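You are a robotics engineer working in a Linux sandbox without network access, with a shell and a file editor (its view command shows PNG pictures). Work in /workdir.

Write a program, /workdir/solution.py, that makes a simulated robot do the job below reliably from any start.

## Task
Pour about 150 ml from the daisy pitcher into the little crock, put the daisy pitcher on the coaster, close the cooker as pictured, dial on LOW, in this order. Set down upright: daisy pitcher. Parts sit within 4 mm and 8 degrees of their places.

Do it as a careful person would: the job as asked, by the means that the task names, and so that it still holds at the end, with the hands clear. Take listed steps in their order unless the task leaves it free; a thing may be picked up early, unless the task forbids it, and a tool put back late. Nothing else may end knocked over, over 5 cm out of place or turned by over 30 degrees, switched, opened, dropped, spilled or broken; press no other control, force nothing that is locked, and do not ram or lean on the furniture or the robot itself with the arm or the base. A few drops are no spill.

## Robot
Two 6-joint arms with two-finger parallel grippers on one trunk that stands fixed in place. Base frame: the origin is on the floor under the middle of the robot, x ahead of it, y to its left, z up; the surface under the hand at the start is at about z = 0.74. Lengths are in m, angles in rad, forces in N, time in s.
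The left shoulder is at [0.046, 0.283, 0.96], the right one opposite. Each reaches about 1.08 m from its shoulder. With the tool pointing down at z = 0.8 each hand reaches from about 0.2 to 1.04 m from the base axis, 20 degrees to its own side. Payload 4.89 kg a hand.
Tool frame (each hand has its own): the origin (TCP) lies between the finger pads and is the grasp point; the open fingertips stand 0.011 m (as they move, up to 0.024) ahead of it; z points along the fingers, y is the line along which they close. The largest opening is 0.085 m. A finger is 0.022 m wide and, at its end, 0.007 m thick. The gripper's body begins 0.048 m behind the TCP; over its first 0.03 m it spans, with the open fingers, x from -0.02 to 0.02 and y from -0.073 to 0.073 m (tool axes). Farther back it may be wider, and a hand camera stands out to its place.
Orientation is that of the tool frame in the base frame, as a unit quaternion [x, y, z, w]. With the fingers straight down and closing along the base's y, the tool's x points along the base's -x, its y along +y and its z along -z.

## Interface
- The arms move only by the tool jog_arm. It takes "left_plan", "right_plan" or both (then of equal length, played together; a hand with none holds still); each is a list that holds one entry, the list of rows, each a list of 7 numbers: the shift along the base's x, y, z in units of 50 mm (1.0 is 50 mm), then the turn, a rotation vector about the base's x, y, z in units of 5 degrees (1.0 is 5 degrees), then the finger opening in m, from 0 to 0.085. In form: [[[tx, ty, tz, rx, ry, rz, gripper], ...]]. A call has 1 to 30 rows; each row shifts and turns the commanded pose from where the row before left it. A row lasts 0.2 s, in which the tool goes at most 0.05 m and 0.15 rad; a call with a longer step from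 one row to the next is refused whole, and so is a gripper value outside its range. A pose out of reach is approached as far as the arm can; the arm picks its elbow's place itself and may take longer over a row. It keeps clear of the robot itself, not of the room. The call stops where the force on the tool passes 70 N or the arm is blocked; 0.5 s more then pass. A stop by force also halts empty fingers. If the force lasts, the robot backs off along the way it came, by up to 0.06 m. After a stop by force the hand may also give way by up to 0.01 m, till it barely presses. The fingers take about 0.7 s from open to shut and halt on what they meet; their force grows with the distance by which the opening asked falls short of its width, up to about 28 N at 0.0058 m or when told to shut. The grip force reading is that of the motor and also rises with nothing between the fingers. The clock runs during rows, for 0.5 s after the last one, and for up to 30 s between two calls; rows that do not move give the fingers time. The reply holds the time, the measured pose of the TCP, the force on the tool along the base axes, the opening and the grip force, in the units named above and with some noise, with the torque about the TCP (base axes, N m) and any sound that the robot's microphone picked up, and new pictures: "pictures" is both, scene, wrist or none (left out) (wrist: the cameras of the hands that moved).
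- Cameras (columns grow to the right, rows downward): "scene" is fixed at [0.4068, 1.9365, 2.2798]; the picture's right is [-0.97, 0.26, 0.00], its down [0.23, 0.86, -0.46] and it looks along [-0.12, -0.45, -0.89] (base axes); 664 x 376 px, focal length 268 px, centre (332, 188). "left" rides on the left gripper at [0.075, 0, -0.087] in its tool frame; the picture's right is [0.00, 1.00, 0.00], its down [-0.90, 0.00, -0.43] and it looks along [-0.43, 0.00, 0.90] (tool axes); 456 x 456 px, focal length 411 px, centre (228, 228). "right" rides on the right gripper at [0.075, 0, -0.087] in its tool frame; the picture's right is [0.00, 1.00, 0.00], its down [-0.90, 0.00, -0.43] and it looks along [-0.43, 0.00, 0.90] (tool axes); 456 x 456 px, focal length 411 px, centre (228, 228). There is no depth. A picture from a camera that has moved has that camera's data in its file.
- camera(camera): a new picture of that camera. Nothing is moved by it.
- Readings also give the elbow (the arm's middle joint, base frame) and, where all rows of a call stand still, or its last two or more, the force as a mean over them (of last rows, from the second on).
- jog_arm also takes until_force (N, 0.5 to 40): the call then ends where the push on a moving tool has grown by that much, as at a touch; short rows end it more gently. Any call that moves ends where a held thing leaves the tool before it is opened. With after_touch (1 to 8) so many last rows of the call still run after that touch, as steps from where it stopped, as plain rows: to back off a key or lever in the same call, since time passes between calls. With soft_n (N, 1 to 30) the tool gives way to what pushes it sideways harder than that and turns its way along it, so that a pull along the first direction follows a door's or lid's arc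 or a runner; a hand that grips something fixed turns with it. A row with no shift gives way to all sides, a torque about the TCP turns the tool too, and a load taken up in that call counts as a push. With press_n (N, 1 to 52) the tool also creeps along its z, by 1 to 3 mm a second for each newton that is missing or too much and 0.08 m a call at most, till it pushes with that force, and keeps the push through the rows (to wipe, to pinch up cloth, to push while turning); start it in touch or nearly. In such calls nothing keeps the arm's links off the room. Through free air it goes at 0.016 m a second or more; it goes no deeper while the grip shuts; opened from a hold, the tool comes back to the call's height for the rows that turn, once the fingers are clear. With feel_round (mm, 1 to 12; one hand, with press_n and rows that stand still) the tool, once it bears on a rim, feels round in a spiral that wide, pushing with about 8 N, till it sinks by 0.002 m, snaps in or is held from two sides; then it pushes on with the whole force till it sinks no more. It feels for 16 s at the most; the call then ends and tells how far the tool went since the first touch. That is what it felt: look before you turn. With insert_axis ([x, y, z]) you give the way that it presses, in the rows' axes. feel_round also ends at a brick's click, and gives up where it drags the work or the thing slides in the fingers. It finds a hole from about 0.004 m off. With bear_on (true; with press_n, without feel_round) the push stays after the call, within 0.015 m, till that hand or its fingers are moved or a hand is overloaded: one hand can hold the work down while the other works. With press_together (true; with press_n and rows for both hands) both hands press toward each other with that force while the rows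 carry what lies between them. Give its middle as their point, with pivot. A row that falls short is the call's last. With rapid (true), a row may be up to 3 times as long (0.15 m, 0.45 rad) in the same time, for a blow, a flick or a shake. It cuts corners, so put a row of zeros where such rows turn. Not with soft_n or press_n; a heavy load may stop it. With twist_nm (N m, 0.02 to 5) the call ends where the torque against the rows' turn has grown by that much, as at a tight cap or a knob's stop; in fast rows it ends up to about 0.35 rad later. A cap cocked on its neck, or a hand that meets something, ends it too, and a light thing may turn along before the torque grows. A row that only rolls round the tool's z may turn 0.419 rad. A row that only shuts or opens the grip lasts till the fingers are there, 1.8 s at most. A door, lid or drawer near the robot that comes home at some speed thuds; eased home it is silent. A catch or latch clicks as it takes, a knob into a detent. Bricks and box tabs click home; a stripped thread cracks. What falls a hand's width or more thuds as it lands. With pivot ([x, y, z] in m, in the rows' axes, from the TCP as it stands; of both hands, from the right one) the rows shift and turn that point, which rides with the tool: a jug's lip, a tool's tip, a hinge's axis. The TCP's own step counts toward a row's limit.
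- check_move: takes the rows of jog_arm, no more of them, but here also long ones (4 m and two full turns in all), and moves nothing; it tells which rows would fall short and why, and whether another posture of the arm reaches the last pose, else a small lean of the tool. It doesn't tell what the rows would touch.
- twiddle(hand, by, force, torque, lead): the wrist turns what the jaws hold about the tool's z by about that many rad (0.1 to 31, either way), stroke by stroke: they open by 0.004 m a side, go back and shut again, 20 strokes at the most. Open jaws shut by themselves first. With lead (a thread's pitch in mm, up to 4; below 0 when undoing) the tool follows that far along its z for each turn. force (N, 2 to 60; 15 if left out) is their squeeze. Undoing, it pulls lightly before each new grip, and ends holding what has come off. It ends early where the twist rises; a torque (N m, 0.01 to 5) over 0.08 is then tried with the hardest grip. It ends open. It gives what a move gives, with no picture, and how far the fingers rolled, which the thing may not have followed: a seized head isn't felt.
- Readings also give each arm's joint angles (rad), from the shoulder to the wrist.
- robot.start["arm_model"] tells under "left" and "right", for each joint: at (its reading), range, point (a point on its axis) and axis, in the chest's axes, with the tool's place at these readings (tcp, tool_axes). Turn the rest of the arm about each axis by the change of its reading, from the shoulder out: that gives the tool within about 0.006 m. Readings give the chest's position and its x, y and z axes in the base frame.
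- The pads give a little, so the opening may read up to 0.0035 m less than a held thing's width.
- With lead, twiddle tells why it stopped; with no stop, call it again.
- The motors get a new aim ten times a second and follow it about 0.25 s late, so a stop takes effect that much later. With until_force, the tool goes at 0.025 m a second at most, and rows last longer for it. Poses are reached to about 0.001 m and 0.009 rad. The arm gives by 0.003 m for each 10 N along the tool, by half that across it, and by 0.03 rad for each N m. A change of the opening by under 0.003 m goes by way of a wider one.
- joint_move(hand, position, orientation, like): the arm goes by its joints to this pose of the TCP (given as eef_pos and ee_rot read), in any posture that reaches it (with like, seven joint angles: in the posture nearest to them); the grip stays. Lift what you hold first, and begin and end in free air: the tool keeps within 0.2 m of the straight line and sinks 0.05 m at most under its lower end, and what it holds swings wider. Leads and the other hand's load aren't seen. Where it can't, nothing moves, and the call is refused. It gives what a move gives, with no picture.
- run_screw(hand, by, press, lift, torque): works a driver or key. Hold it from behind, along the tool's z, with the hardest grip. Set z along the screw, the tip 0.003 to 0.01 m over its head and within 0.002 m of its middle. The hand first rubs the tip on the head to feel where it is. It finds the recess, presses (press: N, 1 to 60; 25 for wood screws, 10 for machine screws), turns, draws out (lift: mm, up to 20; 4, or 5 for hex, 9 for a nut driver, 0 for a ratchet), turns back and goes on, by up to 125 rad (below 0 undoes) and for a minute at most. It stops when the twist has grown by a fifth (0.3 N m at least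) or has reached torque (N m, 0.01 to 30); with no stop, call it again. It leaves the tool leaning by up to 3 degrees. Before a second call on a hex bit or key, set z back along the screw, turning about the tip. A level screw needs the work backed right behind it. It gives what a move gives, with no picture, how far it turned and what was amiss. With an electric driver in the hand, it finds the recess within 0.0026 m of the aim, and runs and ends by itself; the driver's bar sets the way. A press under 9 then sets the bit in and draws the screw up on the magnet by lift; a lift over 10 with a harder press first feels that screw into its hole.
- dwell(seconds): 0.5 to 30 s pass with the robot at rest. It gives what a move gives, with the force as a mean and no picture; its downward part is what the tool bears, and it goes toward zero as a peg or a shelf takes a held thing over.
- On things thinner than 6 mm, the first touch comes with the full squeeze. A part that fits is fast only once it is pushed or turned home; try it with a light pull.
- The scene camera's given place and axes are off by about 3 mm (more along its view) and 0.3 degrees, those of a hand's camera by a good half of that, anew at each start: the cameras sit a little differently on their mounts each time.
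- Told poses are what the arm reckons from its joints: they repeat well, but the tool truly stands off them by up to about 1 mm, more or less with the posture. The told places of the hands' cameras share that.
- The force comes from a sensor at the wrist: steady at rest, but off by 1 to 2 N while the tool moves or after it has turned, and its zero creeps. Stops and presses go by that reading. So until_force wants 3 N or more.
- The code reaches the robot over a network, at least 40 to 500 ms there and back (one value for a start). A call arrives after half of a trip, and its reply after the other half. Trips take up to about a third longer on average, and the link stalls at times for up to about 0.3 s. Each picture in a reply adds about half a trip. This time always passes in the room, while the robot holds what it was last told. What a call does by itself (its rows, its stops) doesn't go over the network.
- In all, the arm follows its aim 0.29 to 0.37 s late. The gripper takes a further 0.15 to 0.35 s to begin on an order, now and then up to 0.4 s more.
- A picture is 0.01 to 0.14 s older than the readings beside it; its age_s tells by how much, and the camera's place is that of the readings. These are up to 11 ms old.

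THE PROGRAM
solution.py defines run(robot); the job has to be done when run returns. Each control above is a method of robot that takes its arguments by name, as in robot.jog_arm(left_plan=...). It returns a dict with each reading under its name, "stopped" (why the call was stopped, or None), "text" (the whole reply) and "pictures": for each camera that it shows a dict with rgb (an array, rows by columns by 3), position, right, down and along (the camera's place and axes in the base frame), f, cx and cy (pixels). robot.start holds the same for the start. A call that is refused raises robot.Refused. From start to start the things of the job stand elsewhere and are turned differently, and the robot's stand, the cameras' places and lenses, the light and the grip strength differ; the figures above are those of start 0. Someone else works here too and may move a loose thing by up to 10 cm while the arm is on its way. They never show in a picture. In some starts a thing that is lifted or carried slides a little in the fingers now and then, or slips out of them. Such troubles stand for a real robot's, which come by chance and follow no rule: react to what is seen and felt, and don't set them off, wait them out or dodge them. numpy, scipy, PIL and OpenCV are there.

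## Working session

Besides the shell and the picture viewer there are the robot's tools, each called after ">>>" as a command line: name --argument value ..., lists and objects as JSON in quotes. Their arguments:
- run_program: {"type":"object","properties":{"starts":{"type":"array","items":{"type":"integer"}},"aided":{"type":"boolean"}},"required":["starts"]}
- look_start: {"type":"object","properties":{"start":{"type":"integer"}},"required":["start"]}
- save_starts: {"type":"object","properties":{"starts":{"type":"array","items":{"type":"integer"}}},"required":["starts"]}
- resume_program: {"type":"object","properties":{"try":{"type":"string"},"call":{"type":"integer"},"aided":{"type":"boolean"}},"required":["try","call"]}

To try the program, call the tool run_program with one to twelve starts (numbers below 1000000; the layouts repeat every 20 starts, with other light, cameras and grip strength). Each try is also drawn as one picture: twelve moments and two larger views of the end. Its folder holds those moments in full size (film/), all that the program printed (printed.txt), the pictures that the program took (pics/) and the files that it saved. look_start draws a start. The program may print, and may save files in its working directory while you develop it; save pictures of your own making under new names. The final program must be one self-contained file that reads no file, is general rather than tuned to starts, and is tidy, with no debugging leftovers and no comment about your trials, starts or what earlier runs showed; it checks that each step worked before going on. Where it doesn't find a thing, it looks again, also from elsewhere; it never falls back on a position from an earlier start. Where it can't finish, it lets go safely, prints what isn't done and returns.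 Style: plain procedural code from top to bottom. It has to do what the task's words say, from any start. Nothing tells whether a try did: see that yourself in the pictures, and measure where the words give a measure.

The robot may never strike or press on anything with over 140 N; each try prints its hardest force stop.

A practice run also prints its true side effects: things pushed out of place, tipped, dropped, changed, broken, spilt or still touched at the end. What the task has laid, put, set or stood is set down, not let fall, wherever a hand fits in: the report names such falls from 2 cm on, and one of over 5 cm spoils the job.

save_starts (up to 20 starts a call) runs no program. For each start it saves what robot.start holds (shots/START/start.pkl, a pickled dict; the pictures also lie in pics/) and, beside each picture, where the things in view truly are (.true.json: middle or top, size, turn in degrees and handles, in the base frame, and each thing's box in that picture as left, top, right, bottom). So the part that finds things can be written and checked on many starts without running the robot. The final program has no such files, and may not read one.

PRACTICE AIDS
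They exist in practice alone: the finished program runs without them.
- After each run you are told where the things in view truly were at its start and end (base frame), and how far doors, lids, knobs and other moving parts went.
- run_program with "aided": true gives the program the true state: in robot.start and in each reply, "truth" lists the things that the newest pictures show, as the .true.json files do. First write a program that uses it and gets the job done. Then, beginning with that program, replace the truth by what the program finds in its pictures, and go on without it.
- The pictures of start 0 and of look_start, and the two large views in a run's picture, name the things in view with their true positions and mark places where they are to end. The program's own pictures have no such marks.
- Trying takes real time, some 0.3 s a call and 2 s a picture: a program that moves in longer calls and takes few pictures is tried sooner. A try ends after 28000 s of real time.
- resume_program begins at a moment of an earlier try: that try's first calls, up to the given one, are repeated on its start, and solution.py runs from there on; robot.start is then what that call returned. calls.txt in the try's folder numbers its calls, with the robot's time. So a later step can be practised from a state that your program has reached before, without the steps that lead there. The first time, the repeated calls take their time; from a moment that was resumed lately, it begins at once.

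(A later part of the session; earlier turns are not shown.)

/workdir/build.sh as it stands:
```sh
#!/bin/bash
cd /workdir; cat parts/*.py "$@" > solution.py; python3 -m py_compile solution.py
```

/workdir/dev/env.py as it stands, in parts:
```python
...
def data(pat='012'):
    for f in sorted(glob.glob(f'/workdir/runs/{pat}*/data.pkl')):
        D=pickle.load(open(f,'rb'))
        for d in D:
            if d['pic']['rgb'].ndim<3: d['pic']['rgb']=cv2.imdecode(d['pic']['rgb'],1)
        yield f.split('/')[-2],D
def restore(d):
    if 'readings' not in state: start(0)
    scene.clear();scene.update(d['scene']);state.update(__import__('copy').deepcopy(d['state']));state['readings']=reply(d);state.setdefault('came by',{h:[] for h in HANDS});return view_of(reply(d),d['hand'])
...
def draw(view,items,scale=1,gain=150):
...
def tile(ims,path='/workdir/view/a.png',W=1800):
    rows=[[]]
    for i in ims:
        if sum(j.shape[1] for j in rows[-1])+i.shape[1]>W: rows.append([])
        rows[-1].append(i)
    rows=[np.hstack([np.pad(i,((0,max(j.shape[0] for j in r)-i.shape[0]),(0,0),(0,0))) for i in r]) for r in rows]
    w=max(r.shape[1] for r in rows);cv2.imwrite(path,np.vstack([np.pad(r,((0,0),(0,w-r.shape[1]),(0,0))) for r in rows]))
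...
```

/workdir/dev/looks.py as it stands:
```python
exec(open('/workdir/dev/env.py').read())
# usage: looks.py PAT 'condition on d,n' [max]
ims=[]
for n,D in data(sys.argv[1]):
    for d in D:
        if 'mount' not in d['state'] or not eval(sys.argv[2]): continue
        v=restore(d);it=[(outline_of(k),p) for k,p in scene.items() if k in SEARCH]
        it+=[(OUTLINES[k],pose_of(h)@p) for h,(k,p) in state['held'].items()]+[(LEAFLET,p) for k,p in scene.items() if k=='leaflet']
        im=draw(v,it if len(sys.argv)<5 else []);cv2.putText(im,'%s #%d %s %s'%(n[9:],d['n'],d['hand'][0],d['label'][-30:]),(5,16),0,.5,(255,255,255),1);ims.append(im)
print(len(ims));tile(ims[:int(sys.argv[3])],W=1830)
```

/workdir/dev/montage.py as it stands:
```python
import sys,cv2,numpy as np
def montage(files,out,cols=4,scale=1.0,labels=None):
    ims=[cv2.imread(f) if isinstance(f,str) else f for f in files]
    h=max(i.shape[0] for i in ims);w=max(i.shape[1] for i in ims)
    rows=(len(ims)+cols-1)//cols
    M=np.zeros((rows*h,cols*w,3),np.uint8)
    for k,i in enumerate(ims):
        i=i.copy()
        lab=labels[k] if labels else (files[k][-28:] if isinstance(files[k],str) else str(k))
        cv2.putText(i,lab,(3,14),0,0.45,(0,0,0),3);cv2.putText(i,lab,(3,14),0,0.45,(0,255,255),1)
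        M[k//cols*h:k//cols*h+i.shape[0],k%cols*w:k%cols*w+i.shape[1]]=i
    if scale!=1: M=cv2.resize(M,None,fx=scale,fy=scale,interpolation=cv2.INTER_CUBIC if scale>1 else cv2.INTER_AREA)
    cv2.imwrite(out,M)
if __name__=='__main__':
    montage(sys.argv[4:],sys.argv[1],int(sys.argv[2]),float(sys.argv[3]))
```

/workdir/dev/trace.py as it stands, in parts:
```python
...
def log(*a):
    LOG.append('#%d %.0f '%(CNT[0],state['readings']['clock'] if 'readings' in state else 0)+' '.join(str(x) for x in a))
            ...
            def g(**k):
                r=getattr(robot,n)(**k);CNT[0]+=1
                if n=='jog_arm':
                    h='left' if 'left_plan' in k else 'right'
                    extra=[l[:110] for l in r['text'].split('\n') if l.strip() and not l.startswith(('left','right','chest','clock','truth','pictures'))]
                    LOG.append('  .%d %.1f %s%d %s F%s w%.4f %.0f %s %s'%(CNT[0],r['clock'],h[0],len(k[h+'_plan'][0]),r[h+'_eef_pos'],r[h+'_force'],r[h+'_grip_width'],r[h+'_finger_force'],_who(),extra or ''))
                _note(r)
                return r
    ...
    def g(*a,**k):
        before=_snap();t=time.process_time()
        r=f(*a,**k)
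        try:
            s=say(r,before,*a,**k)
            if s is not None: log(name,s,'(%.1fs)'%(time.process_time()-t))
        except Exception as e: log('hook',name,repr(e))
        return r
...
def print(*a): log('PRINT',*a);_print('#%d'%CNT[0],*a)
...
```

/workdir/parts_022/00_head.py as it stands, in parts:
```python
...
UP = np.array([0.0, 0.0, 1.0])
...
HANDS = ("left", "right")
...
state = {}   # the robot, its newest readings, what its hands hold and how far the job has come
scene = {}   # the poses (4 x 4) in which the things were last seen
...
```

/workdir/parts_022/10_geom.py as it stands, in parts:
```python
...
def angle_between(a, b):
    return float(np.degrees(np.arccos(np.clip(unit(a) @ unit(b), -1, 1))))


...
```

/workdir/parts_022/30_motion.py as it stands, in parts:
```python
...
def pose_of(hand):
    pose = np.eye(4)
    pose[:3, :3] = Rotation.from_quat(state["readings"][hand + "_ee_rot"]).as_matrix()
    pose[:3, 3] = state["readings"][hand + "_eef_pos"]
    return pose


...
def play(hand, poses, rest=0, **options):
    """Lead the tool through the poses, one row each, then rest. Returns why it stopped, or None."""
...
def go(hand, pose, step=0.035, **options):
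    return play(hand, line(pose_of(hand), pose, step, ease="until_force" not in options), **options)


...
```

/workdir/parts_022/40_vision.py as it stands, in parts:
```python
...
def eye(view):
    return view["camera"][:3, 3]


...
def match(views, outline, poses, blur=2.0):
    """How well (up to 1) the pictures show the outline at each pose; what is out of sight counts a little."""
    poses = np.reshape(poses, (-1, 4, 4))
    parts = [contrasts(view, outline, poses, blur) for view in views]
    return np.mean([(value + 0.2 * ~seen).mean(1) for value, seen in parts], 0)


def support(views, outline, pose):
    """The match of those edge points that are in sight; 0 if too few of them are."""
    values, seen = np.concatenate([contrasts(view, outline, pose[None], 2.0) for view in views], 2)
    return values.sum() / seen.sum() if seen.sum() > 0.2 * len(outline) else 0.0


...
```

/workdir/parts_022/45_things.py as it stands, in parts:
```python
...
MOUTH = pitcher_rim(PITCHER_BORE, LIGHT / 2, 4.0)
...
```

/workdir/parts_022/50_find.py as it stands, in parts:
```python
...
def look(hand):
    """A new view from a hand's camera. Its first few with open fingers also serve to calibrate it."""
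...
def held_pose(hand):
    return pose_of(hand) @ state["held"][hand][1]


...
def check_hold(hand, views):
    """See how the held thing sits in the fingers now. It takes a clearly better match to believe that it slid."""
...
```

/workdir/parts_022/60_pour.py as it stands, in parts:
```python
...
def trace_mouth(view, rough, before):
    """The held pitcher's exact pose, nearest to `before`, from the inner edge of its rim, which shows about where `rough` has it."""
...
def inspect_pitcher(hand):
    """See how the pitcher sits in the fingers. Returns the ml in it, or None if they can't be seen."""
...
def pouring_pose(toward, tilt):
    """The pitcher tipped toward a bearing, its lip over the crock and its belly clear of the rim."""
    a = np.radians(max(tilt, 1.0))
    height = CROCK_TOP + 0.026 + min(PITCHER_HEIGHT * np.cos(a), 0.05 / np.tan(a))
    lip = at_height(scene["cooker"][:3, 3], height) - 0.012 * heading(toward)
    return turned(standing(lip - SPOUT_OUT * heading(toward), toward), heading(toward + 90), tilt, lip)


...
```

```bash
cd /workdir && cat > dev/tips.py <<'E'
import glob,re,sys
for f in sorted(glob.glob('/workdir/runs/%s*/log.txt'%sys.argv[1])):
    r=f.split('/')[3];g=''
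    for l in open(f):
        if 'plan_pouring_grip' in l: g=l.split('plan_pouring_grip')[1].split('(')[0]
        if l.startswith('  .') and l.strip().endswith('pour>tip_pitcher'):
            m=re.search(r'F\[(.*?)\] w(\S+) (\S+)',l);w,ff=m.group(2),m.group(3)
        if 'trace_mouth' in l: t=l.split('trace_mouth')[1].split('(')[0]
        if 'inspect_pitcher' in l and l[0]=='#': ml=l.split()[3]
        if 'tip_pitcher [' in l and l[0]=='#': print(r[:3],r[9:],g.split()[0][0],g.split()[-1][:5],w,ff,t,l.split('tip_pitcher')[1].split('(')[0],ml)
E
python3 dev/tips.py '0[12][26781]'
```

```text
Traceback (most recent call last):
  File "/workdir/dev/tips.py", line 10, in <module>
    if 'tip_pitcher [' in l and l[0]=='#': print(r[:3],r[9:],g.split()[0][0],g.split()[-1][:5],w,ff,t,l.split('tip_pitcher')[1].split('(')[0],ml)
                                                                                                    ^
NameError: name 't' is not defined
```

```bash
cd /workdir && python3 dev/looks.py 022_start168 "d['n'] in (33,39,43,61,67,72,79,92)" 8 raw
```

```text
7
```

View /workdir/view/a.png

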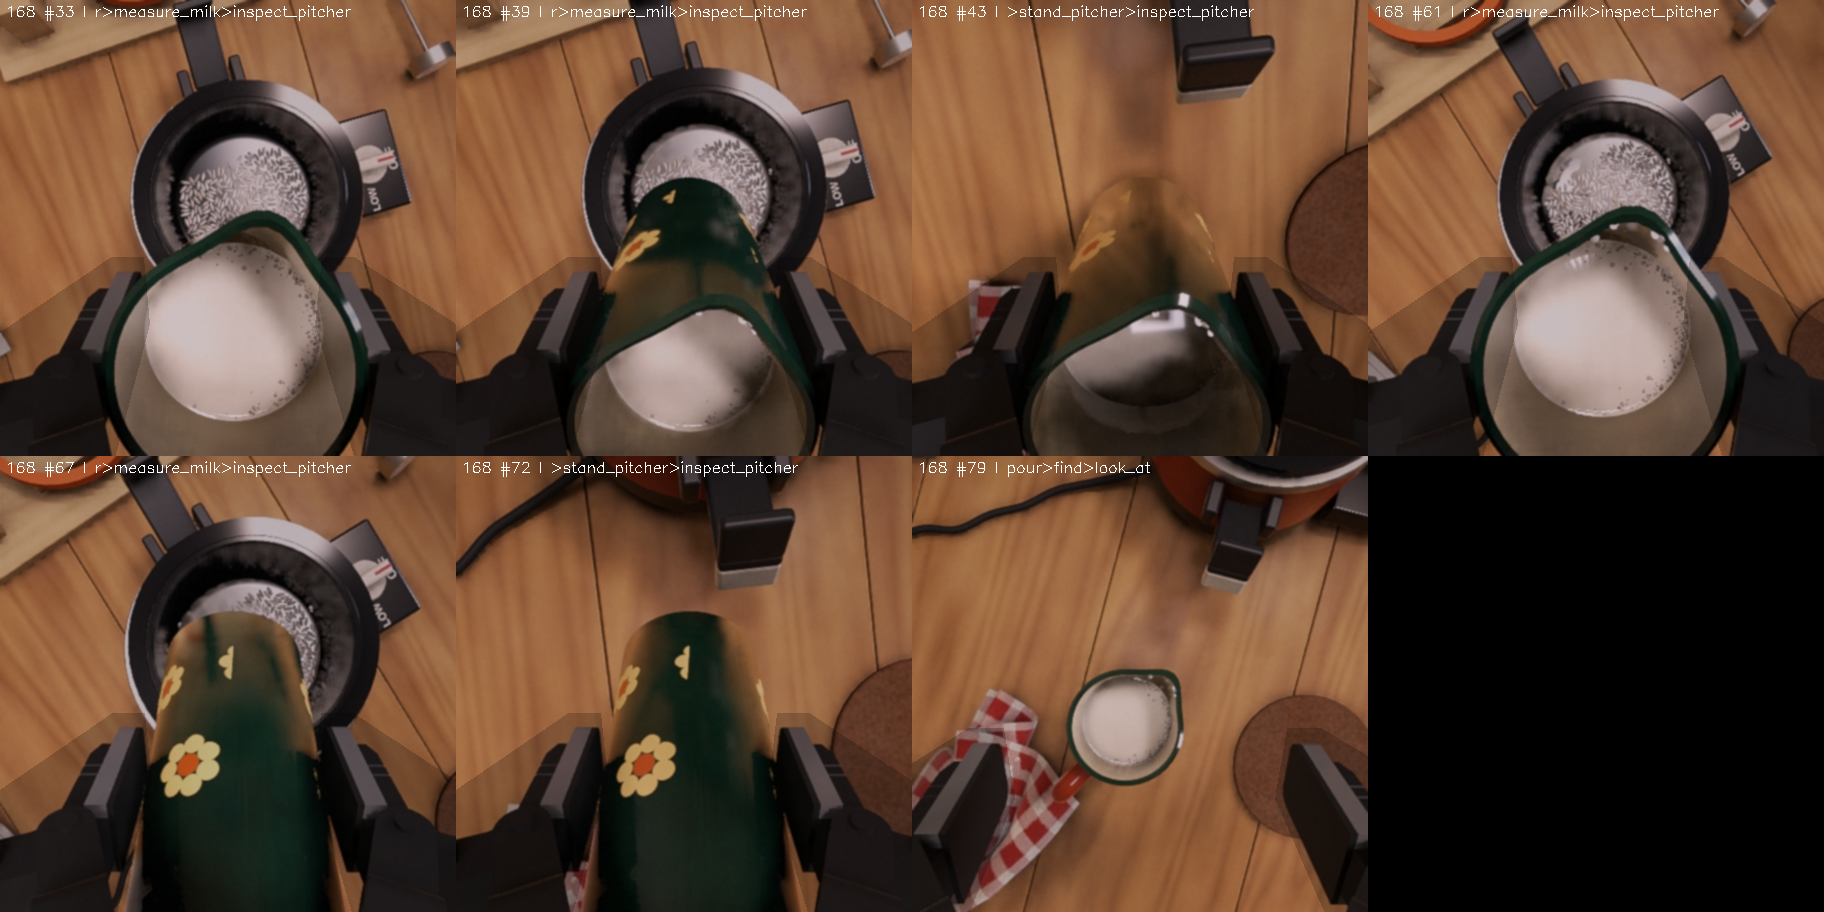

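```bash
cd /workdir && sed -i "s/;g=''/;g=t=ml=''/" dev/tips.py && python3 dev/tips.py '0[12][26781]'
```

```text
016 63 l -0.91 0.0563 30   [-96.9  33.   80.5] -> 32  27
016 64 l -0.86 0.0568 25   [-97.   33.1  80.5] -> 31  24
016 66 l ] 0.0568 42   [65.2 33.1 80.5] -> 31  19
016 67 l -0.91 0.0575 40   [-169.7   38.7   83.2] -> 30  4
016 67 l -0.91 0.0575 40   [-169.7   68.7   83.2] -> 22  22
016 68 l -0.91 0.0581 27   [-173.3   36.4   82. ] -> 22  13
016 70 r ] 0.0564 25   [-62.1  33.1  80.5] -> 102  102
016 70 r ] 0.0564 25   [-62.1  55.7  80.5] -> 123  123
016 70 r ] 0.0564 24   [-62.1  52.   82. ] -> 113  113
016 70 r ] 0.0564 24   [-62.1  53.7  83.5] -> 107  107
016 70 r ] 0.0564 25   [-61.8  51.6  80.5] -> 30  4
016 75 l ] 0.0580 28   [-109.1   33.3   80.6] -> 30  22
016 77 l -0.86 0.0567 39   [-130.7   33.3   80.6] -> 32  10
017 69 l ] 0.0580 34  d[-0.   0.  -0.1] r[-0.   0.1 -0.1]   [-101.3   33.    80.5] -> 29  27
017 71 l ] 0.0580 36  d[-0.1  0.  -0. ] r[ 0.1 -0.4 -0.1]   [-105.5   33.    80.5] -> 33  16
017 72 l -0.86 0.0565 43  d[-0.  0. -0.] r[0.  0.1 0.2]   [71.1 33.  80.5] -> 31  20
017 73 l -0.91 0.0567 29  d[-1.1 -0.3 -0.2] r[ 0.6 -1.3 -0.1]   [-159.1   33.    80.5] -> 36  28
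017 74 l -0.86 0.0564 21  d[-0.3  0.  -0.1] r[-0.  -0.4  0.1]   [-100.1   33.5   80.7] -> 32  28
017 76 l -0.86 0.0564 36  d[-0.1 -0.  -0.1] r[-0.  -0.3 -0.3]   [-96.2  33.   80.5] -> 32  20
017 78 r -0.86 0.0565 28  d[-0.   0.  -0.1] r[ 0.   0.1 -0.3]   [-35.4  33.   80.5] -> 31  25
017 79 l -0.86 0.0563 32  d[-0.1 -0.  -0.2] r[ 0.   0.5 -0.1]   [-170.7   33.    80.5] -> 28  18
017 95 l ] 0.0567 38  d[-0.  -0.  -0.1] r[ 0.1 -0.2  0.1]   [-93.2  33.   80.5] -> 32  8
018 120 l ] 0.0569 30  d[ 0.  -0.  -0.1] r[-0.  -0.1 -0.3]   [105.   33.   80.5] -> 31  17
018 121 l ] 0.0568 27  d[-0.1 -0.  -0. ] r[ 0.5 -1.   0.5]   [-108.5   32.4   80.3] -> 36  13
018 122 l ] 0.0568 28  d[ 0.1  0.  -0.1] r[-0.1  0.2 -0.1]   [115.3  33.   80.5] -> 30  28
018 123 l -0.91 0.0563 32  d[-0.   0.  -0.1] r[ 0.   0.  -0.2]   [-96.7  33.   80.5] -> 29  28
018 124 l -0.86 0.0565 41  d[-0.  0. -0.] r[0.  0.2 0. ]   [-97.1  33.   80.5] -> 31  24
018 125 l -0.86 0.0564 32  d[-0.   0.  -0.2] r[-0.   0.5  0.2]   [83.7 33.  80.5] -> 27  10
018 126 l -0.91 0.0569 37  d[-0.1 -0.  -0.1] r[-0.  0.  0.]   [83.  33.5 80.7] -> 29  28
018 127 l ] 0.0567 25  d[-0.3 -0.1 -0.2] r[ 0.2 -0.5  0.1]   [-170.4   33.    80.5] -> 32  11
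018 128 l -0.91 0.0581 29  d[-0.3 -0.  -0.2] r[ 0.  -0.2 -0.2]   [-173.3   33.    80.5] -> 31  8
018 130 r ] 0.0564 27  d[-7.7  0.  -1.7] r[ -0.1 -10.1   0.1]   [-61.5  33.   80.5] -> 85  67
018 130 r ] 0.0564 26  d[-1.   0.1 -0.1] r[-0.  -1.5  0. ]   [-61.5  58.7  80.5] -> 37  25
018 137 l -0.86 0.0565 29  d[-0.  -0.  -0.1] r[ 0.  -0.  -0.1]   [-130.8   32.4   80.3] -> 33  7
021 142 l -0.86 0.0564 24  d[-0.7  0.  -0.2] r[-0.  -1.3  0.1]   [60.6 33.  80.5] -> 37  7
021 143 l -0.91 0.0564 38  d[-0.   0.1 -0.1] r[-0.   0.4  0.1]   [-96.7  33.   80.5] -> 28  17
021 149 l ] 0.0580 42  d[ 0.1  0.  -0.1] r[-0.   0.2  0.1]   [-86.3  33.   80.5] -> 30  18
021 153 l -0.91 0.0569 42  d[-1.6 -0.4 -0.2] r[ 0.8 -1.8 -0.3]   [-159.4   33.    80.5] -> 40  34
021 153 l -0.91 0.0569 41  d[-0.   0.  -0.1] r[-0.1  0.1 -0.4]   [-159.4   66.8   80.5] -> 31  10
022 160 l ] 0.0568 27  d[ 0.1 -0.  -0.1] r[0.1 0.1 0.1]   [95.3 33.  80.5] -> 30  10
022 161 l ] 0.0567 39  d[-0.1 -0.  -0.1] r[ 0.3 -0.7  0.1]   [-109.    33.    80.5] -> 33  8
022 166 l -0.91 0.0568 21  d[-2.7 -0.8 -0.3] r[ 1.5 -3.4 -0.5]   [73.4 33.5 80.7] -> 49  40
022 166 l -0.91 0.0568 20  d[ 0.  -0.1 -0. ] r[-0.1  0.2  0.1]   [73.4 65.  80.7] -> 31  31
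022 168 l -0.91 0.0579 21  d[-14.   -2.9  -3.5] r[  3.9 -18.6   0.2]   [-163.5   33.    80.5] -> 178  178
022 168 l -0.91 0.0570 20  d[-3.6 -1.3 -0.6] r[ 1.8 -4.1 -1.1]   [157.   36.1  80.5] -> 54  45
022 168 l -0.91 0.0570 20  d[-0.1 -0.  -0.3] r[-0.1  0.2 -0.3]   [157.   64.1  80.5] -> 29  28
022 170 r ] 0.0563 29  d[-13.3   0.2  -4. ] r[ -0.1 -17.7  -0.4]   [-51.3  32.4  80.3] -> 132  132
022 170 r ] 0.0563 29  d[-13.3  -0.1  -4.1] r[  0.1 -18.7   0.1]   [-61.3  48.5  80.3] -> 135  135
022 170 r ] 0.0563 29  d[-0.2 -0.  -0. ] r[ 0.  -1.3  0.1]   [-61.6  48.8  80.3] -> 38  15
022 171 l ] 0.0580 31  d[-2.2 -0.4 -0.4] r[ 0.6 -2.7  0.3]   [-105.6   33.5   80.7] -> 44  28
022 171 l ] 0.0580 31  d[-0.  0. -0.] r[ 0.1 -0.3  0. ]   [-105.6   66.    80.7] -> 32  10
022 174 l -0.86 0.0564 23  d[-13.8   0.   -4. ] r[ -0.  -18.3  -0.1]   [-105.1   33.    80.5] -> 131  125
022 174 l -0.86 0.0564 22  d[-14.2  -0.1  -4.2] r[  0.1 -19.3   0.1]   [-105.2   50.8   80.5] -> 135  124
022 174 l -0.86 0.0564 22  d[-0.  -0.  -0.1] r[ 0.  -0.1 -0.1]   [-109.8   51.    80.5] -> 31  31
022 175 l ] 0.0581 32  d[-0.  -0.  -0.1] r[-0.   0.   0.1]   [-108.4   33.    80.5] -> 31  21
022 178 r ] 0.0580 40  d[ 0.   0.  -0.1] r[-0.1  0.3 -0.2]   [-35.8  33.   80.5] -> 31  7
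022 179 l -0.86 0.0563 43  d[-0.   0.  -0.1] r[-0.   0.3  0. ]   [-106.1   33.    80.5] -> 29  19
```

```bash
cd /workdir && cat dev/resume.py; sed -n 30,36p runs/022_start168/calls.txt | cut -c1-150; ls runs/022_start168; grep -E "^#(2[0-9]|3[0-3]) " runs/022_start168/log.txt | cut -c1-150
```

```text
_run2=run
def run(robot):
    row=[[[0,0,0,0,0,0,.085]]*5]
    r=robot.jog_arm(left_plan=row,right_plan=row,pictures='wrist')
    robot.start.update(r);robot.start.setdefault('arm_model',{'left': {'point': [[0.06, 0.42, 0.0]]}, 'right': {'point': [[0.06, -0.42, 0.0]]}})
    _run2(robot)
30 82.5 s jog_arm
31 87.2 s jog_arm
32 88.6 s jog_arm
33 89.5 s jog_arm
34 90.8 s jog_arm
35 93.4 s jog_arm
36 100.1 s jog_arm
calls.txt
data.pkl
end.pkl
film
film.png
log.txt
pics
printed.txt
solution.py
#20 54 sight pitcher 0.96 [0.8046 0.1467 0.8614]  (0.6s)
#20 54 plan_pouring_grip left z[ 0.3978  0.0846 -0.9135] (0.3s)
#23 65 confirm pitcher True sup 0.96 d[-0.1  0.   0. ]  (0.0s)
#30 82 confirm cooker True sup 0.80 d[-1.6 -0.7  0. ]  (0.1s)
#33 90 check_hold pitcher sup [0.88] d[-1.5 -0.1  1.6] r[-0.2  0.   0.4]  (0.3s)
#33 90 trace_mouth d[-0.7 -0.  -2. ] r[ 0.1 -0.5 -0. ] (0.0s)
#33 90 inspect_pitcher 181 ml  (0.3s)
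```

```bash
cd /workdir && cat > dev/mkstate.py <<'E'
# usage: mkstate.py RUN n  -> dev/state.py (restores scene/state of that look; append after trace.py)
exec(open('/workdir/dev/env.py').read())
import base64
for n,D in data(sys.argv[1]):
    d=[d for d in D if d['n']==int(sys.argv[2])][0]
    open('/workdir/dev/state.py','w').write('''
import base64
def begin(robot):
    sc,st=pickle.loads(base64.b64decode(%r))
    scene.update(sc);state.update(st);state.update({"robot":robot,"readings":robot.start,"overviews":[],"finger pictures":{h:[0,0,0] for h in HANDS}})
'''%base64.b64encode(pickle.dumps((d['scene'],d['state']))))
E
python3 dev/mkstate.py 022_start168 33
cat > dev/exp_tip.py <<'E'
def _exp():
    hand,=state['held'];toward=-163.5
    inspect_pitcher(hand);ih=state['held'][hand][1]
    def T(t): return pouring_pose(toward,t)@np.linalg.inv(ih)
    go(hand,T(0));a=0
    for b in (17,33,41,49,57,65,73,80,60,40,20,0):
        play(hand,[T(t) for t in np.linspace(a,b,5)[1:]]);a=b
        log('TILT',b,state['readings'][hand+'_torque']);check_hold(hand,[look(hand)])
STEPS=[('exp',_exp)]
def put_back(): pass
def park(*a): pass
E
./build.sh dev/trace.py dev/state.py dev/exp_tip.py
```

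```text
(no output)
```

>>> resume_program --try "022_start168" --call 33 --aided true

```text
start 168: the program ran to its end; ended at 126 s after 26 calls; force stops 0; side effects: little pitcher is still touched; picture: runs/023_start168/film.png
truly, at the start (base frame, m): daisy pitcher middle [0.82, 0.155, 0.8], turned -153.0 degrees; little crock middle [0.647, 0.032, 0.811], turned -135.0 degrees; coaster top [0.728, 0.269, 0.746], turned 45.0 degrees; little slow cooker middle [0.627, 0.052, 0.788], turned -135.0 degrees; lid seal middle [0.491, -0.155, 0.764], turned -133.0 degrees; little cooker lid middle [0.316, -0.064, 0.774], turned -38.0 degrees; dial thermometer middle [0.44, 0.07, 0.755], turned 144.0 degrees; right lid clip middle [0.569, -0.046, 0.833], turned to 70.0 degrees (shut 0.0, open 70.0); left lid clip middle [0.725, 0.11, 0.833], turned to 70.0 degrees (shut 0.0, open 70.0); coaster middle [0.728, 0.269, 0.743], turned -135.0 degrees
truly, at the end (base frame, m): daisy pitcher middle [0.703, 0.047, 0.932], turned -163.0 degrees; little crock middle [0.647, 0.032, 0.811], turned -135.0 degrees; coaster top [0.728, 0.269, 0.746], turned 45.0 degrees; little slow cooker middle [0.627, 0.052, 0.788], turned -135.0 degrees; lid seal middle [0.491, -0.155, 0.764], turned -133.0 degrees; little cooker lid middle [0.316, -0.064, 0.774], turned -38.0 degrees; dial thermometer middle [0.44, 0.07, 0.755], turned 144.0 degrees; left lid clip middle [0.725, 0.11, 0.833], turned to 70.0 degrees (shut 0.0, open 70.0); right lid clip middle [0.569, -0.046, 0.833], turned to 70.0 degrees (shut 0.0, open 70.0); little cooker dial middle [0.575, 0.104, 0.777], turned to 0.0 degrees (shut 0.0, open 180.0); coaster middle [0.728, 0.269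, 0.743], turned -135.0 degrees; drying board middle [0.465, -0.131, 0.767], turned -133.0 degrees; napkin middle [1.001, 0.16, 0.761], its own corners [[1.074, 0.194, 0.741], [1.052, 0.102, 0.741], [0.911, 0.092, 0.741], [0.907, 0.186, 0.741]], 27% lying open; slow cooker leaflet middle [0.827, -0.312, 0.873], turned -121.0 degrees; little slow cooker cord middle [1.018, -0.082, 0.757]
truly, parts that move: right lid clip turns from 0 (shut) to 70 (open) degrees: 70 at the start, 70 to 70 on the way, 70 at the end; left lid clip turns from 0 (shut) to 70 (open) degrees: 70 at the start, 70 to 70 on the way, 70 at the end; little cooker dial turns from 0 (shut) to 180 (open) degrees: 0 at the start, 0 to 0 on the way, 0 at the end
#26 The job is done.
```

```bash
cd /workdir && grep -E "^#" runs/023_start168/log.txt | cut -c1-150; python3 dev/looks.py 023 "d['n'] in (6,10,14,16,18,20,22,26)" 8
```

```text
#1 90 check_hold pitcher sup [0.88] d[-1.5 -0.1  1.6] r[-0.2  0.   0.4] err [ 0.6 -0.4  0.8] tilt 0.2/1 (0.3s)
#1 90 trace_mouth d[-0.7 -0.  -2. ] r[ 0.1 -0.4 -0. ] (0.0s)
#1 90 inspect_pitcher 181 ml err [ 0.1 -0.5  0.7] tilt 0.6/1 (0.4s)
#3 93 TILT 17 [0.07, -0.08, 0.03]
#4 94 check_hold pitcher sup [0.84] d[-0.4 -0.  -0.1] r[ 0.1 -0.  -0.3] err [-0.2  0.5  0.1] tilt 17.1/17 (0.3s)
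#5 96 TILT 33 [0.1, 0.02, 0.09]
#6 97 check_hold pitcher sup [0.32] d[-6.2  0.2 -2.1] r[ 0. -0. -0.] err [6.6 4.6 9.5] tilt 32.9/18 (0.3s)
#7 99 TILT 41 [0.06, 0.01, 0.12]
#8 100 check_hold pitcher sup [0.31] d[-0.3  0.   0. ] r[ 0.4 -0.  -0.8] err [ 5.5  4.5 10.2] tilt 41.0/26 (0.3s)
#9 102 TILT 49 [0.1, 0.03, 0.18]
#10 103 check_hold pitcher sup [0.48] d[-5.3 -0.1 -1.2] r[-0.1 12.9  0.2] err [2.  1.  3.1] tilt 36.4/34 (0.3s)
#11 105 TILT 57 [0.08, -0.02, 0.22]
#12 106 check_hold pitcher sup [0.64] d[-0.3  0.   0. ] r[-0.2  0.   1.2] err [1.8 1.7 3.4] tilt 44.6/42 (0.3s)
#13 108 TILT 65 [0.08, -0.06, 0.29]
#14 108 check_hold pitcher sup [0.74] d[-0.4  0.   0.1] r[-0.   0.   0.1] err [1.3 1.6 3.9] tilt 52.4/49 (0.3s)
#15 110 TILT 73 [0.1, -0.07, 0.37]
#16 111 check_hold pitcher sup [0.74] d[-9.3 -0.   0.3] r[-0.  16.2  0. ] err [0.4 0.1 0. ] tilt 44.9/45 (0.3s)
#17 113 TILT 80 [0.05, -0.18, 0.35]
#18 114 check_hold pitcher sup [0.7] d[-0.3  0.  -0.2] r[-0.  -0.  -0.1] err [0.3 0.7 1.1] tilt 51.6/51 (0.3s)
#19 116 TILT 60 [0.16, -0.31, 0.28]
#20 117 check_hold pitcher sup [0.75] d[-4.3  0.1  1.6] r[ 0.   7.8 -0.3] err [-1.1 -0.5 -1.9] tilt 25.0/27 (0.3s)
#21 119 TILT 40 [0.14, -0.18, 0.13]
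#22 120 check_hold pitcher sup [0.32] d[17.6 -0.1 -1.1] r[ -0.1 -26.4  -0.2] err [1.3 1.4 4.7] tilt 29.5/22 (0.3s)
#23 122 TILT 20 [0.06, 0.07, 0.01]
#24 123 check_hold pitcher sup [0.67] d[-4.5 -0.1 -0. ] r[-0.1  8.4  0.2] err [-1.2 -0.6 -0.2] tilt 4.3/4 (0.3s)
#25 125 TILT 0 [0.0, 0.0, 0.01]
#26 126 check_hold pitcher sup [0.78] d[-0.1 -0.1  0.1] r[ 0.1 -0.  -0.7] err [-0.4 -0.5  0.3] tilt 18.8/18 (0.3s)
#26 126 PRINT The job is done.
8
```

View /workdir/view/a.png

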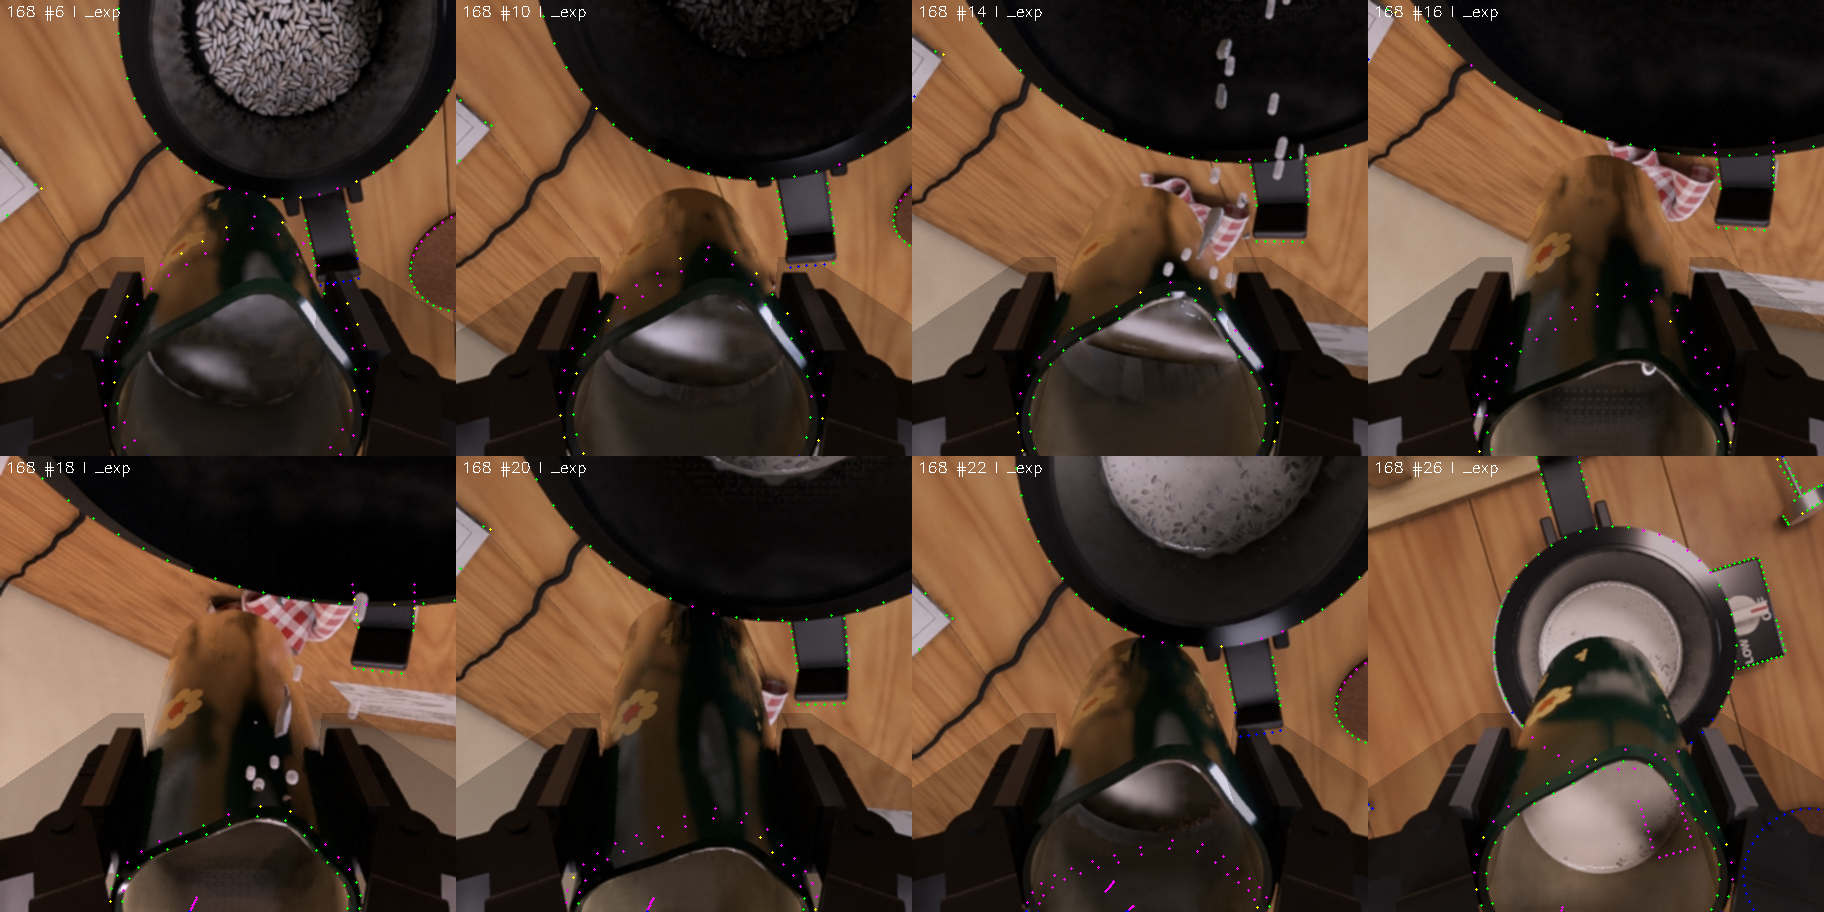

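```bash
cd /workdir && export OMP_NUM_THREADS=1 OPENBLAS_NUM_THREADS=1 && cat > dev/swtest.py <<'E'
exec(open('/workdir/dev/env.py').read())
def lg(v,k,e): return dict(v,colours=np.dstack([k*np.log(v['colours'][...,:3]+e),v['colours'][...,3]]))
for n,D in data('023'):
    snug=D[1]['state']['held']
    for d in D[1:]:
        out=[]
        for k,e in ((0,0),(.5,.05),(1,.05),(1,.02)):
            v=restore(d);h=d['hand'];state['held']=dict(snug)
            if k: v=lg(v,k,e)
            b=held_pose(h);check_hold(h,[v]);p=held_pose(h)
            t=trace_mouth(v,p,b)
            out.append('%.1f s%.2f t%s'%(angle_between(p[:3,2],UP),support([v],MOUTH,p),None if t is None else round(angle_between(t[:3,2],UP),1)))
        print(d['n'],'tool %.0f'%angle_between(b[:3,2],UP),'true',d['truth']['daisy pitcher'].get('tilt'),' | '.join(out))
E
python3 dev/swtest.py; grep -h "stopped" runs/0{17,18,22}*/log.txt | grep -v "lower" | cut -c1-150 | head -20; grep -E "^  \.21[3-7] " runs/022_start175/log.txt | cut -c1-150
```

```text
1 tool 0 true 1 0.2 s0.88 t0.6 | 0.2 s0.90 t0.8 | 0.2 s0.97 t0.9 | 0.2 s0.97 t0.7
4 tool 18 true 17 17.6 s0.84 t17.0 | 17.6 s0.89 t17.0 | 17.6 s0.96 t17.0 | 17.6 s0.96 t16.8
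6 tool 33 true 18 33.3 s0.32 tNone | 28.7 s0.51 tNone | 33.3 s0.45 tNone | 33.3 s0.46 tNone
8 tool 41 true 26 41.5 s-0.02 tNone | 41.5 s0.41 tNone | 41.5 s0.50 tNone | 41.5 s0.51 tNone
10 tool 49 true 34 49.4 s-0.03 tNone | 49.4 s0.37 tNone | 49.4 s0.46 tNone | 49.4 s0.47 tNone
12 tool 58 true 42 42.7 s0.65 tNone | 57.6 s0.07 tNone | 43.0 s0.91 t41.6 | 42.9 s0.92 t41.6
14 tool 65 true 49 52.1 s0.74 t49.3 | 47.7 s0.80 t49.3 | 52.2 s0.90 t49.4 | 52.2 s0.92 t49.4
16 tool 74 true 45 44.9 s0.74 t45.6 | 41.2 s0.83 t41.2 | 41.8 s0.94 t41.2 | 42.3 s0.95 tNone
18 tool 80 true 51 50.7 s0.70 t50.7 | 47.4 s0.81 tNone | 46.7 s0.90 t48.3 | 46.8 s0.91 t49.9
20 tool 61 true 27 25.2 s0.75 t110.4 | 23.8 s0.86 t109.9 | 23.2 s0.95 t108.9 | 23.3 s0.95 t111.1
22 tool 40 true 22 35.9 s0.33 tNone | 40.2 s0.34 tNone | 40.2 s0.48 tNone | 40.2 s0.47 tNone
24 tool 21 true 4 4.4 s0.67 t4.6 | 5.2 s0.66 t4.6 | 5.7 s0.82 tNone | 5.8 s0.84 tNone
26 tool 1 true 18 19.5 s0.77 t18.1 | 19.5 s0.79 t17.7 | 19.8 s0.92 t17.6 | 19.9 s0.93 t17.6
  .28 91.0 l12 [0.8355, 0.1263, 0.9563] F[-0.3, -0.4, -0.8] w0.0000 22 pour>lift_pitcher>raise_pitcher ['stopped in row 11 (left hand): the held thing
  .63 186.4 r6 [0.502, -0.2176, 0.9202] F[0.2, -0.1, 0.0] w0.0000 22 fit_seal>fit_part>lay_on_crock ['stopped in row 6 (right hand): the held thing le
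  .70 201.6 r9 [0.4812, -0.239, 0.7836] F[-1.0, 0.7, 0.8] w0.0300 0 fit_seal>fit_part>lay_on_crock>take ['stopped in row 9 (right hand): the force on 
  .86 262.1 r9 [0.361, -0.022, 0.8186] F[-0.2, 0.8, 1.7] w0.0602 0 fit_lid>fit_part>lay_on_crock>take ['stopped in row 8 (right hand): the force on th
  .213 565.4 l4 [0.7508, 0.099, 0.9551] F[0.0, -0.8, -0.2] w0.0073 0 turn_dial>reach>set_grip 
  .214 571.1 l25 [0.7193, 0.071, 0.8641] F[1.0, -7.5, -4.3] w0.0073 0 turn_dial>reach>travel 
  .215 574.6 l13 [0.7191, 0.0711, 0.8027] F[0.1, -0.1, 0.3] w0.0073 0 turn_dial 
  .216 578.1 l14 [0.7402, 0.0809, 0.8028] F[-0.2, 0.3, 0.1] w0.0073 0 turn_dial ['heard: click']
  .217 579.0 l1 [0.7371, 0.085, 0.8039] F[0.0, -0.1, 0.2] w0.0073 0 turn_dial 
```

```bash
cd /workdir && python3 - <<'E'
import glob,re,numpy as np
R=[]
for f in sorted(glob.glob('runs/0[12][2781]*/log.txt')):
    for l in open(f):
        if l.startswith('  .') and 'travel' in l:
            m=re.search(r'F\[(.*?)\]',l);F=np.array(eval(m.group(1)));R.append((np.linalg.norm(F),f[5:18],l.strip()[:150]))
R.sort(reverse=True);print(len(R))
for r in R[:14]: print('%.1f'%r[0],r[1],r[2])
E
grep -E "^  \.21[0-4] " runs/022_start175/log.txt | cut -c1-150
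```

```text
2249
18.8 017_start76/l .115 341.8 l5 [0.8028, 0.1847, 0.8989] F[-3.4, -18.5, -0.7] w0.0400 0 shut_clips>shut_clip>reach>travel
18.6 017_start76/l .124 363.7 l12 [0.731, -0.1325, 0.9106] F[-4.1, -18.1, -0.3] w0.0852 0 fit_thermometer>locate_thermometer>find>look_at>travel
17.3 017_start76/l .114 340.0 l30 [0.7981, 0.178, 0.9058] F[-2.7, -17.0, -1.5] w0.0400 0 shut_clips>shut_clip>reach>travel
16.8 017_start76/l .126 368.9 l10 [0.6651, -0.1471, 0.8508] F[-5.3, -15.9, 0.6] w0.0852 0 fit_thermometer>locate_thermometer>look_at>travel
16.5 017_start76/l .122 357.1 l7 [0.6656, 0.0396, 1.0059] F[-4.8, -15.8, -0.6] w0.0852 0 shut_clips>inspect_cooker>find>look_at>travel
14.5 021_start143/ .280 742.5 l12 [0.6349, 0.0952, 0.9127] F[4.1, -0.5, 13.9] w0.0857 1 turn_dial>look_at_dial>look_at>travel
14.3 017_start76/l .152 443.4 l12 [0.6811, 0.0656, 0.9721] F[-3.3, -13.9, -1.0] w0.0504 0 twist_thermometer>reach>travel
14.0 022_start175/ .195 514.8 l8 [0.7927, 0.0616, 1.0002] F[2.6, -11.9, -7.0] w0.0851 0 fit_thermometer>thermometer_is_home>look_at>travel
13.5 021_start142/ .254 748.9 l22 [0.4788, 0.3905, 1.0381] F[-3.3, -8.9, 9.6] w0.0332 24 fit_thermometer>travel
13.4 022_start175/ .170 443.6 l8 [0.7706, -0.2248, 0.9099] F[1.6, -11.8, -6.1] w0.0851 0 fit_thermometer>locate_thermometer>find>look_at>travel
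13.4 017_start76/l .166 473.9 l1 [0.5782, 0.1429, 0.8632] F[-2.7, -13.1, 0.2] w0.0081 0 turn_dial>reach>travel
13.3 022_start175/ .52 145.7 r28 [0.7935, -0.1002, 1.0071] F[9.2, -9.6, -0.2] w0.0851 0 pour>watch>look_at>travel
13.3 021_start142/ .219 646.1 l24 [0.4616, 0.4438, 1.0408] F[-3.3, -8.2, 9.9] w0.0336 23 fit_thermometer>travel
13.2 017_start95/l .166 490.2 l8 [0.7701, -0.2258, 0.9104] F[-12.2, 2.3, 4.5] w0.0847 0 fit_thermometer>locate_thermometer>find>look_at>travel
  .210 556.4 r1 [0.4076, -0.5132, 1.2206] F[-0.7, 2.5, 2.5] w0.0500 0 turn_dial>look_at_dial>look_at>travel>park>travel 
  .211 562.0 l24 [0.7509, 0.0988, 0.9551] F[0.2, -0.2, -0.4] w0.0851 0 turn_dial>look_at_dial>look_at>travel 
  .212 562.9 l1 [0.7508, 0.099, 0.9551] F[0.3, -0.7, -0.3] w0.0851 0 turn_dial>look_at_dial>look_at 
  .213 565.4 l4 [0.7508, 0.099, 0.9551] F[0.0, -0.8, -0.2] w0.0073 0 turn_dial>reach>set_grip 
  .214 571.1 l25 [0.7193, 0.071, 0.8641] F[1.0, -7.5, -4.3] w0.0073 0 turn_dial>reach>travel 
```

```bash
cd /workdir && grep -E "^  \.1(1[3-9]|2[0-7]) " runs/017_start76/log.txt | cut -c1-130;  grep -E "^  \.28[0-2] " runs/021_start143/log.txt | cut -c1-130; grep -h -A0 "shut_clips>shut_clip *$" runs/022*/log.txt | python3 -c "
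import sys,re,numpy as np
R=sorted((round(float(np.linalg.norm(eval(re.search(r'F\[(.*?)\]',l).group(1)))),1),l.split()[2],re.search(r'F\[(.*?)\]',l).group(1)) for l in sys.stdin)[::-1];print(R[:12])"
```

```text
  .113 333.1 l4 [0.7072, 0.0816, 1.006] F[-1.0, -4.2, -0.6] w0.0400 0 shut_clips>shut_clip>reach>set_grip 
  .114 340.0 l30 [0.7981, 0.178, 0.9058] F[-2.7, -17.0, -1.5] w0.0400 0 shut_clips>shut_clip>reach>travel 
  .115 341.8 l5 [0.8028, 0.1847, 0.8989] F[-3.4, -18.5, -0.7] w0.0400 0 shut_clips>shut_clip>reach>travel 
  .116 342.8 l1 [0.8027, 0.1846, 0.8991] F[-3.4, -18.2, -1.1] w0.0400 0 shut_clips>shut_clip 
  .117 344.3 l3 [0.7772, 0.16, 0.8497] F[-3.7, -17.8, -0.8] w0.0400 0 shut_clips>shut_clip 
  .118 346.6 l4 [0.7779, 0.161, 0.8498] F[-1.5, -15.7, -0.8] w0.0241 22 shut_clips>shut_clip>set_grip 
  .119 350.4 l15 [0.734, 0.1183, 0.8801] F[0.9, -12.3, 0.7] w0.0241 22 shut_clips>shut_clip 
  .120 353.2 l4 [0.7343, 0.1186, 0.8797] F[-5.2, -15.9, -1.0] w0.0396 0 shut_clips>shut_clip>set_grip 
  .121 354.6 l3 [0.7103, 0.0947, 0.9186] F[-4.5, -15.9, -0.9] w0.0396 0 shut_clips>shut_clip 
  .122 357.1 l7 [0.6656, 0.0396, 1.0059] F[-4.8, -15.8, -0.6] w0.0852 0 shut_clips>inspect_cooker>find>look_at>travel 
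  .123 358.1 l1 [0.6657, 0.0398, 1.0057] F[-5.1, -15.8, -0.4] w0.0852 0 shut_clips>inspect_cooker>find>look_at 
  .124 363.7 l12 [0.731, -0.1325, 0.9106] F[-4.1, -18.1, -0.3] w0.0852 0 fit_thermometer>locate_thermometer>find>look_at>travel 
  .125 364.7 l1 [0.7311, -0.1324, 0.9109] F[-3.9, -18.3, -0.1] w0.0852 0 fit_thermometer>locate_thermometer>find>look_at 
  .126 368.9 l10 [0.6651, -0.1471, 0.8508] F[-5.3, -15.9, 0.6] w0.0852 0 fit_thermometer>locate_thermometer>look_at>travel 
  .127 369.9 l1 [0.6651, -0.1471, 0.8506] F[-5.0, -15.8, 0.2] w0.0852 0 fit_thermometer>locate_thermometer>look_at 
  .280 742.5 l12 [0.6349, 0.0952, 0.9127] F[4.1, -0.5, 13.9] w0.0857 1 turn_dial>look_at_dial>look_at>travel 
  .281 743.4 l1 [0.6348, 0.0953, 0.9126] F[3.6, -0.7, 14.1] w0.0857 1 turn_dial>look_at_dial>look_at 
  .282 746.0 l8 [0.7033, 0.0224, 0.9975] F[0.0, -0.4, -0.5] w0.0852 0 turn_dial>look_at_dial>inspect_cooker>find>look_at>travel Traceback (most recent call last):
  File "<string>", line 3, in <module>
    R=sorted((round(float(np.linalg.norm(eval(re.search(r'F\[(.*?)\]',l).group(1)))),1),l.split()[2],re.search(r'F\[(.*?)\]',l).group(1)) for l in sys.stdin)[::-1];print(R[:12])
      ~~~~~~^^^^^^^^^^^^^^^^^^^^^^^^^^^^^^^^^^^^^^^^^^^^^^^^^^^^^^^^^^^^^^^^^^^^^^^^^^^^^^^^^^^^^^^^^^^^^^^^^^^^^^^^^^^^^^^^^^^^^^^^^^^^^^^^^^^^^^^^^^^^^^^^^
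  File "<string>", line 3, in <genexpr>
    R=sorted((round(float(np.linalg.norm(eval(re.search(r'F\[(.*?)\]',l).group(1)))),1),l.split()[2],re.search(r'F\[(.*?)\]',l).group(1)) for l in sys.stdin)[::-1];print(R[:12])
                                              ^^^^^^^^^^^^^^^^^^^^^^^^^^^^^^^^
AttributeError: 'NoneType' object has no attribute 'group'
```

```bash
cd /workdir && cat dev/htest.py dev/sub.py
```

```text
exec(open('/workdir/dev/env.py').read())
name=sys.argv[1];pat=sys.argv[2];rng=np.random.default_rng(1)
PT={'pitcher':(0,0,-.12),'seal':(0,0,0),'lid':(0,0,-.045),'thermometer':PROBE_TIP}[name]
for r,D in data(pat):
    for i,d in enumerate(D):
        h=d['hand']
        if h in d['state'].get('held',{}) and d['state']['held'][h][0]==name:
            vs=[restore(D[i-1])] if name!='pitcher' else []
            vs=[restore(d)]+vs;h0=state['held'][h];t=time.time();check_hold(h,vs);t=time.time()-t;p=held_pose(h);T=pose_of(h)
            out=[];ax=frame(T[:3,3],UP,T[:3,0] if name!='thermometer' else T[:3,2])
            for dx,dz,a in eval(sys.argv[3]):
                q=turned(shifted(p,ax[:3,0]*dx/1e3+UP*dz/1e3),T[:3,1],a,T[:3,3]);state['held'][h]=name,np.linalg.inv(T)@q
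                check_hold(h,vs);out.append(1e3*np.linalg.norm(apply(held_pose(h),PT)-apply(p,PT)))
            dd=difference(T@h0[1],p)
            print(r[-2:],d['n'],'sup %.2f'%support(vs,HELD[name][0],p),(1e3*dd[0]@ax[:3,:3]).round(1),np.degrees(dd[1]@ax[:3,:3]).round(1),d['truth'].get('daisy pitcher',{}).get('tilt') if name=='pitcher' else '',np.round(out).astype(int),'%.1fs'%t)
import glob,re
def sub(f,a,b):
    f=glob.glob('/workdir/parts/'+f+'*')[0]
    s=open(f).read();assert s.count(a)==1,(f,a,s.count(a));open(f,'w').write(s.replace(a,b))
def fn(f,name,new):
    f=glob.glob('/workdir/parts/'+f+'*')[0]
    s=open(f).read();m=re.search(r'^def %s\(.*?\n(\n\n|\Z)'%name,s,re.S|re.M);assert m,name
    open(f,'w').write(s[:m.start()]+(new+m.group(1) if new else '')+s[m.end():])
```

```bash
cd /workdir && export OMP_NUM_THREADS=1 OPENBLAS_NUM_THREADS=1 && cat > /tmp/t.py <<'E'
exec(open('/workdir/dev/env.py').read())
def lg(v,k,e): return dict(v,colours=np.dstack([k*np.log(v['colours'][...,:3]+e),v['colours'][...,3]]))
for n,D in data('023'):
    snug=D[1]['state']['held'];N={d['n']:d for d in D};h='left'
    v=restore(N[14]);state['held']=dict(snug);b=held_pose(h);check_hold(h,[v]);ih=np.linalg.inv(pose_of(h))@trace_mouth(v,held_pose(h),b)
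    print('snug',snug[h][1][:3,3],'now',ih[:3,3]);R=ih@np.linalg.inv(snug[h][1]);print('pivot',np.linalg.lstsq((np.eye(3)-R[:3,:3])[np.ix_([0,2],[0,2])],R[[0,2],3],rcond=None)[0])
    ims=[]
    for k in (6,8,10,12):
        v=restore(N[k]);L=lg(v,1,.05);state['held']=dict(snug);p=pose_of(h)@ih;check_hold(h,[L]);q=held_pose(h)
        print(k,[match([x],MOUTH,[p,q],bl).round(2) for x in (v,L) for bl in (2,5,10)])
        ims.append(draw(dict(v,colours=np.dstack([np.sqrt(v['colours'][...,:3])*1.5,v['colours'][...,3]])),[(MOUTH,p)],1)[180:])
tile(ims,W=1830)
E
python3 /tmp/t.py
```

```text
snug [ 0.0114  0.     -0.0256] now [-0.0024  0.0001 -0.0271]
pivot [-0.0008  0.021 ]
6 [array([0.25, 0.19]), array([0.3 , 0.31]), array([0.23, 0.34]), array([0.38, 0.36]), array([0.45, 0.46]), array([0.32, 0.4 ])]
8 [array([0.25, 0.26]), array([0.31, 0.32]), array([0.26, 0.33]), array([0.41, 0.4 ]), array([0.49, 0.4 ]), array([0.38, 0.42])]
10 [array([0.32, 0.25]), array([0.35, 0.29]), array([0.26, 0.3 ]), array([0.49, 0.37]), array([0.55, 0.37]), array([0.38, 0.37])]
12 [array([0.41, 0.47]), array([0.42, 0.34]), array([0.3 , 0.31]), array([0.56, 0.62]), array([0.6 , 0.49]), array([0.41, 0.42])]
```

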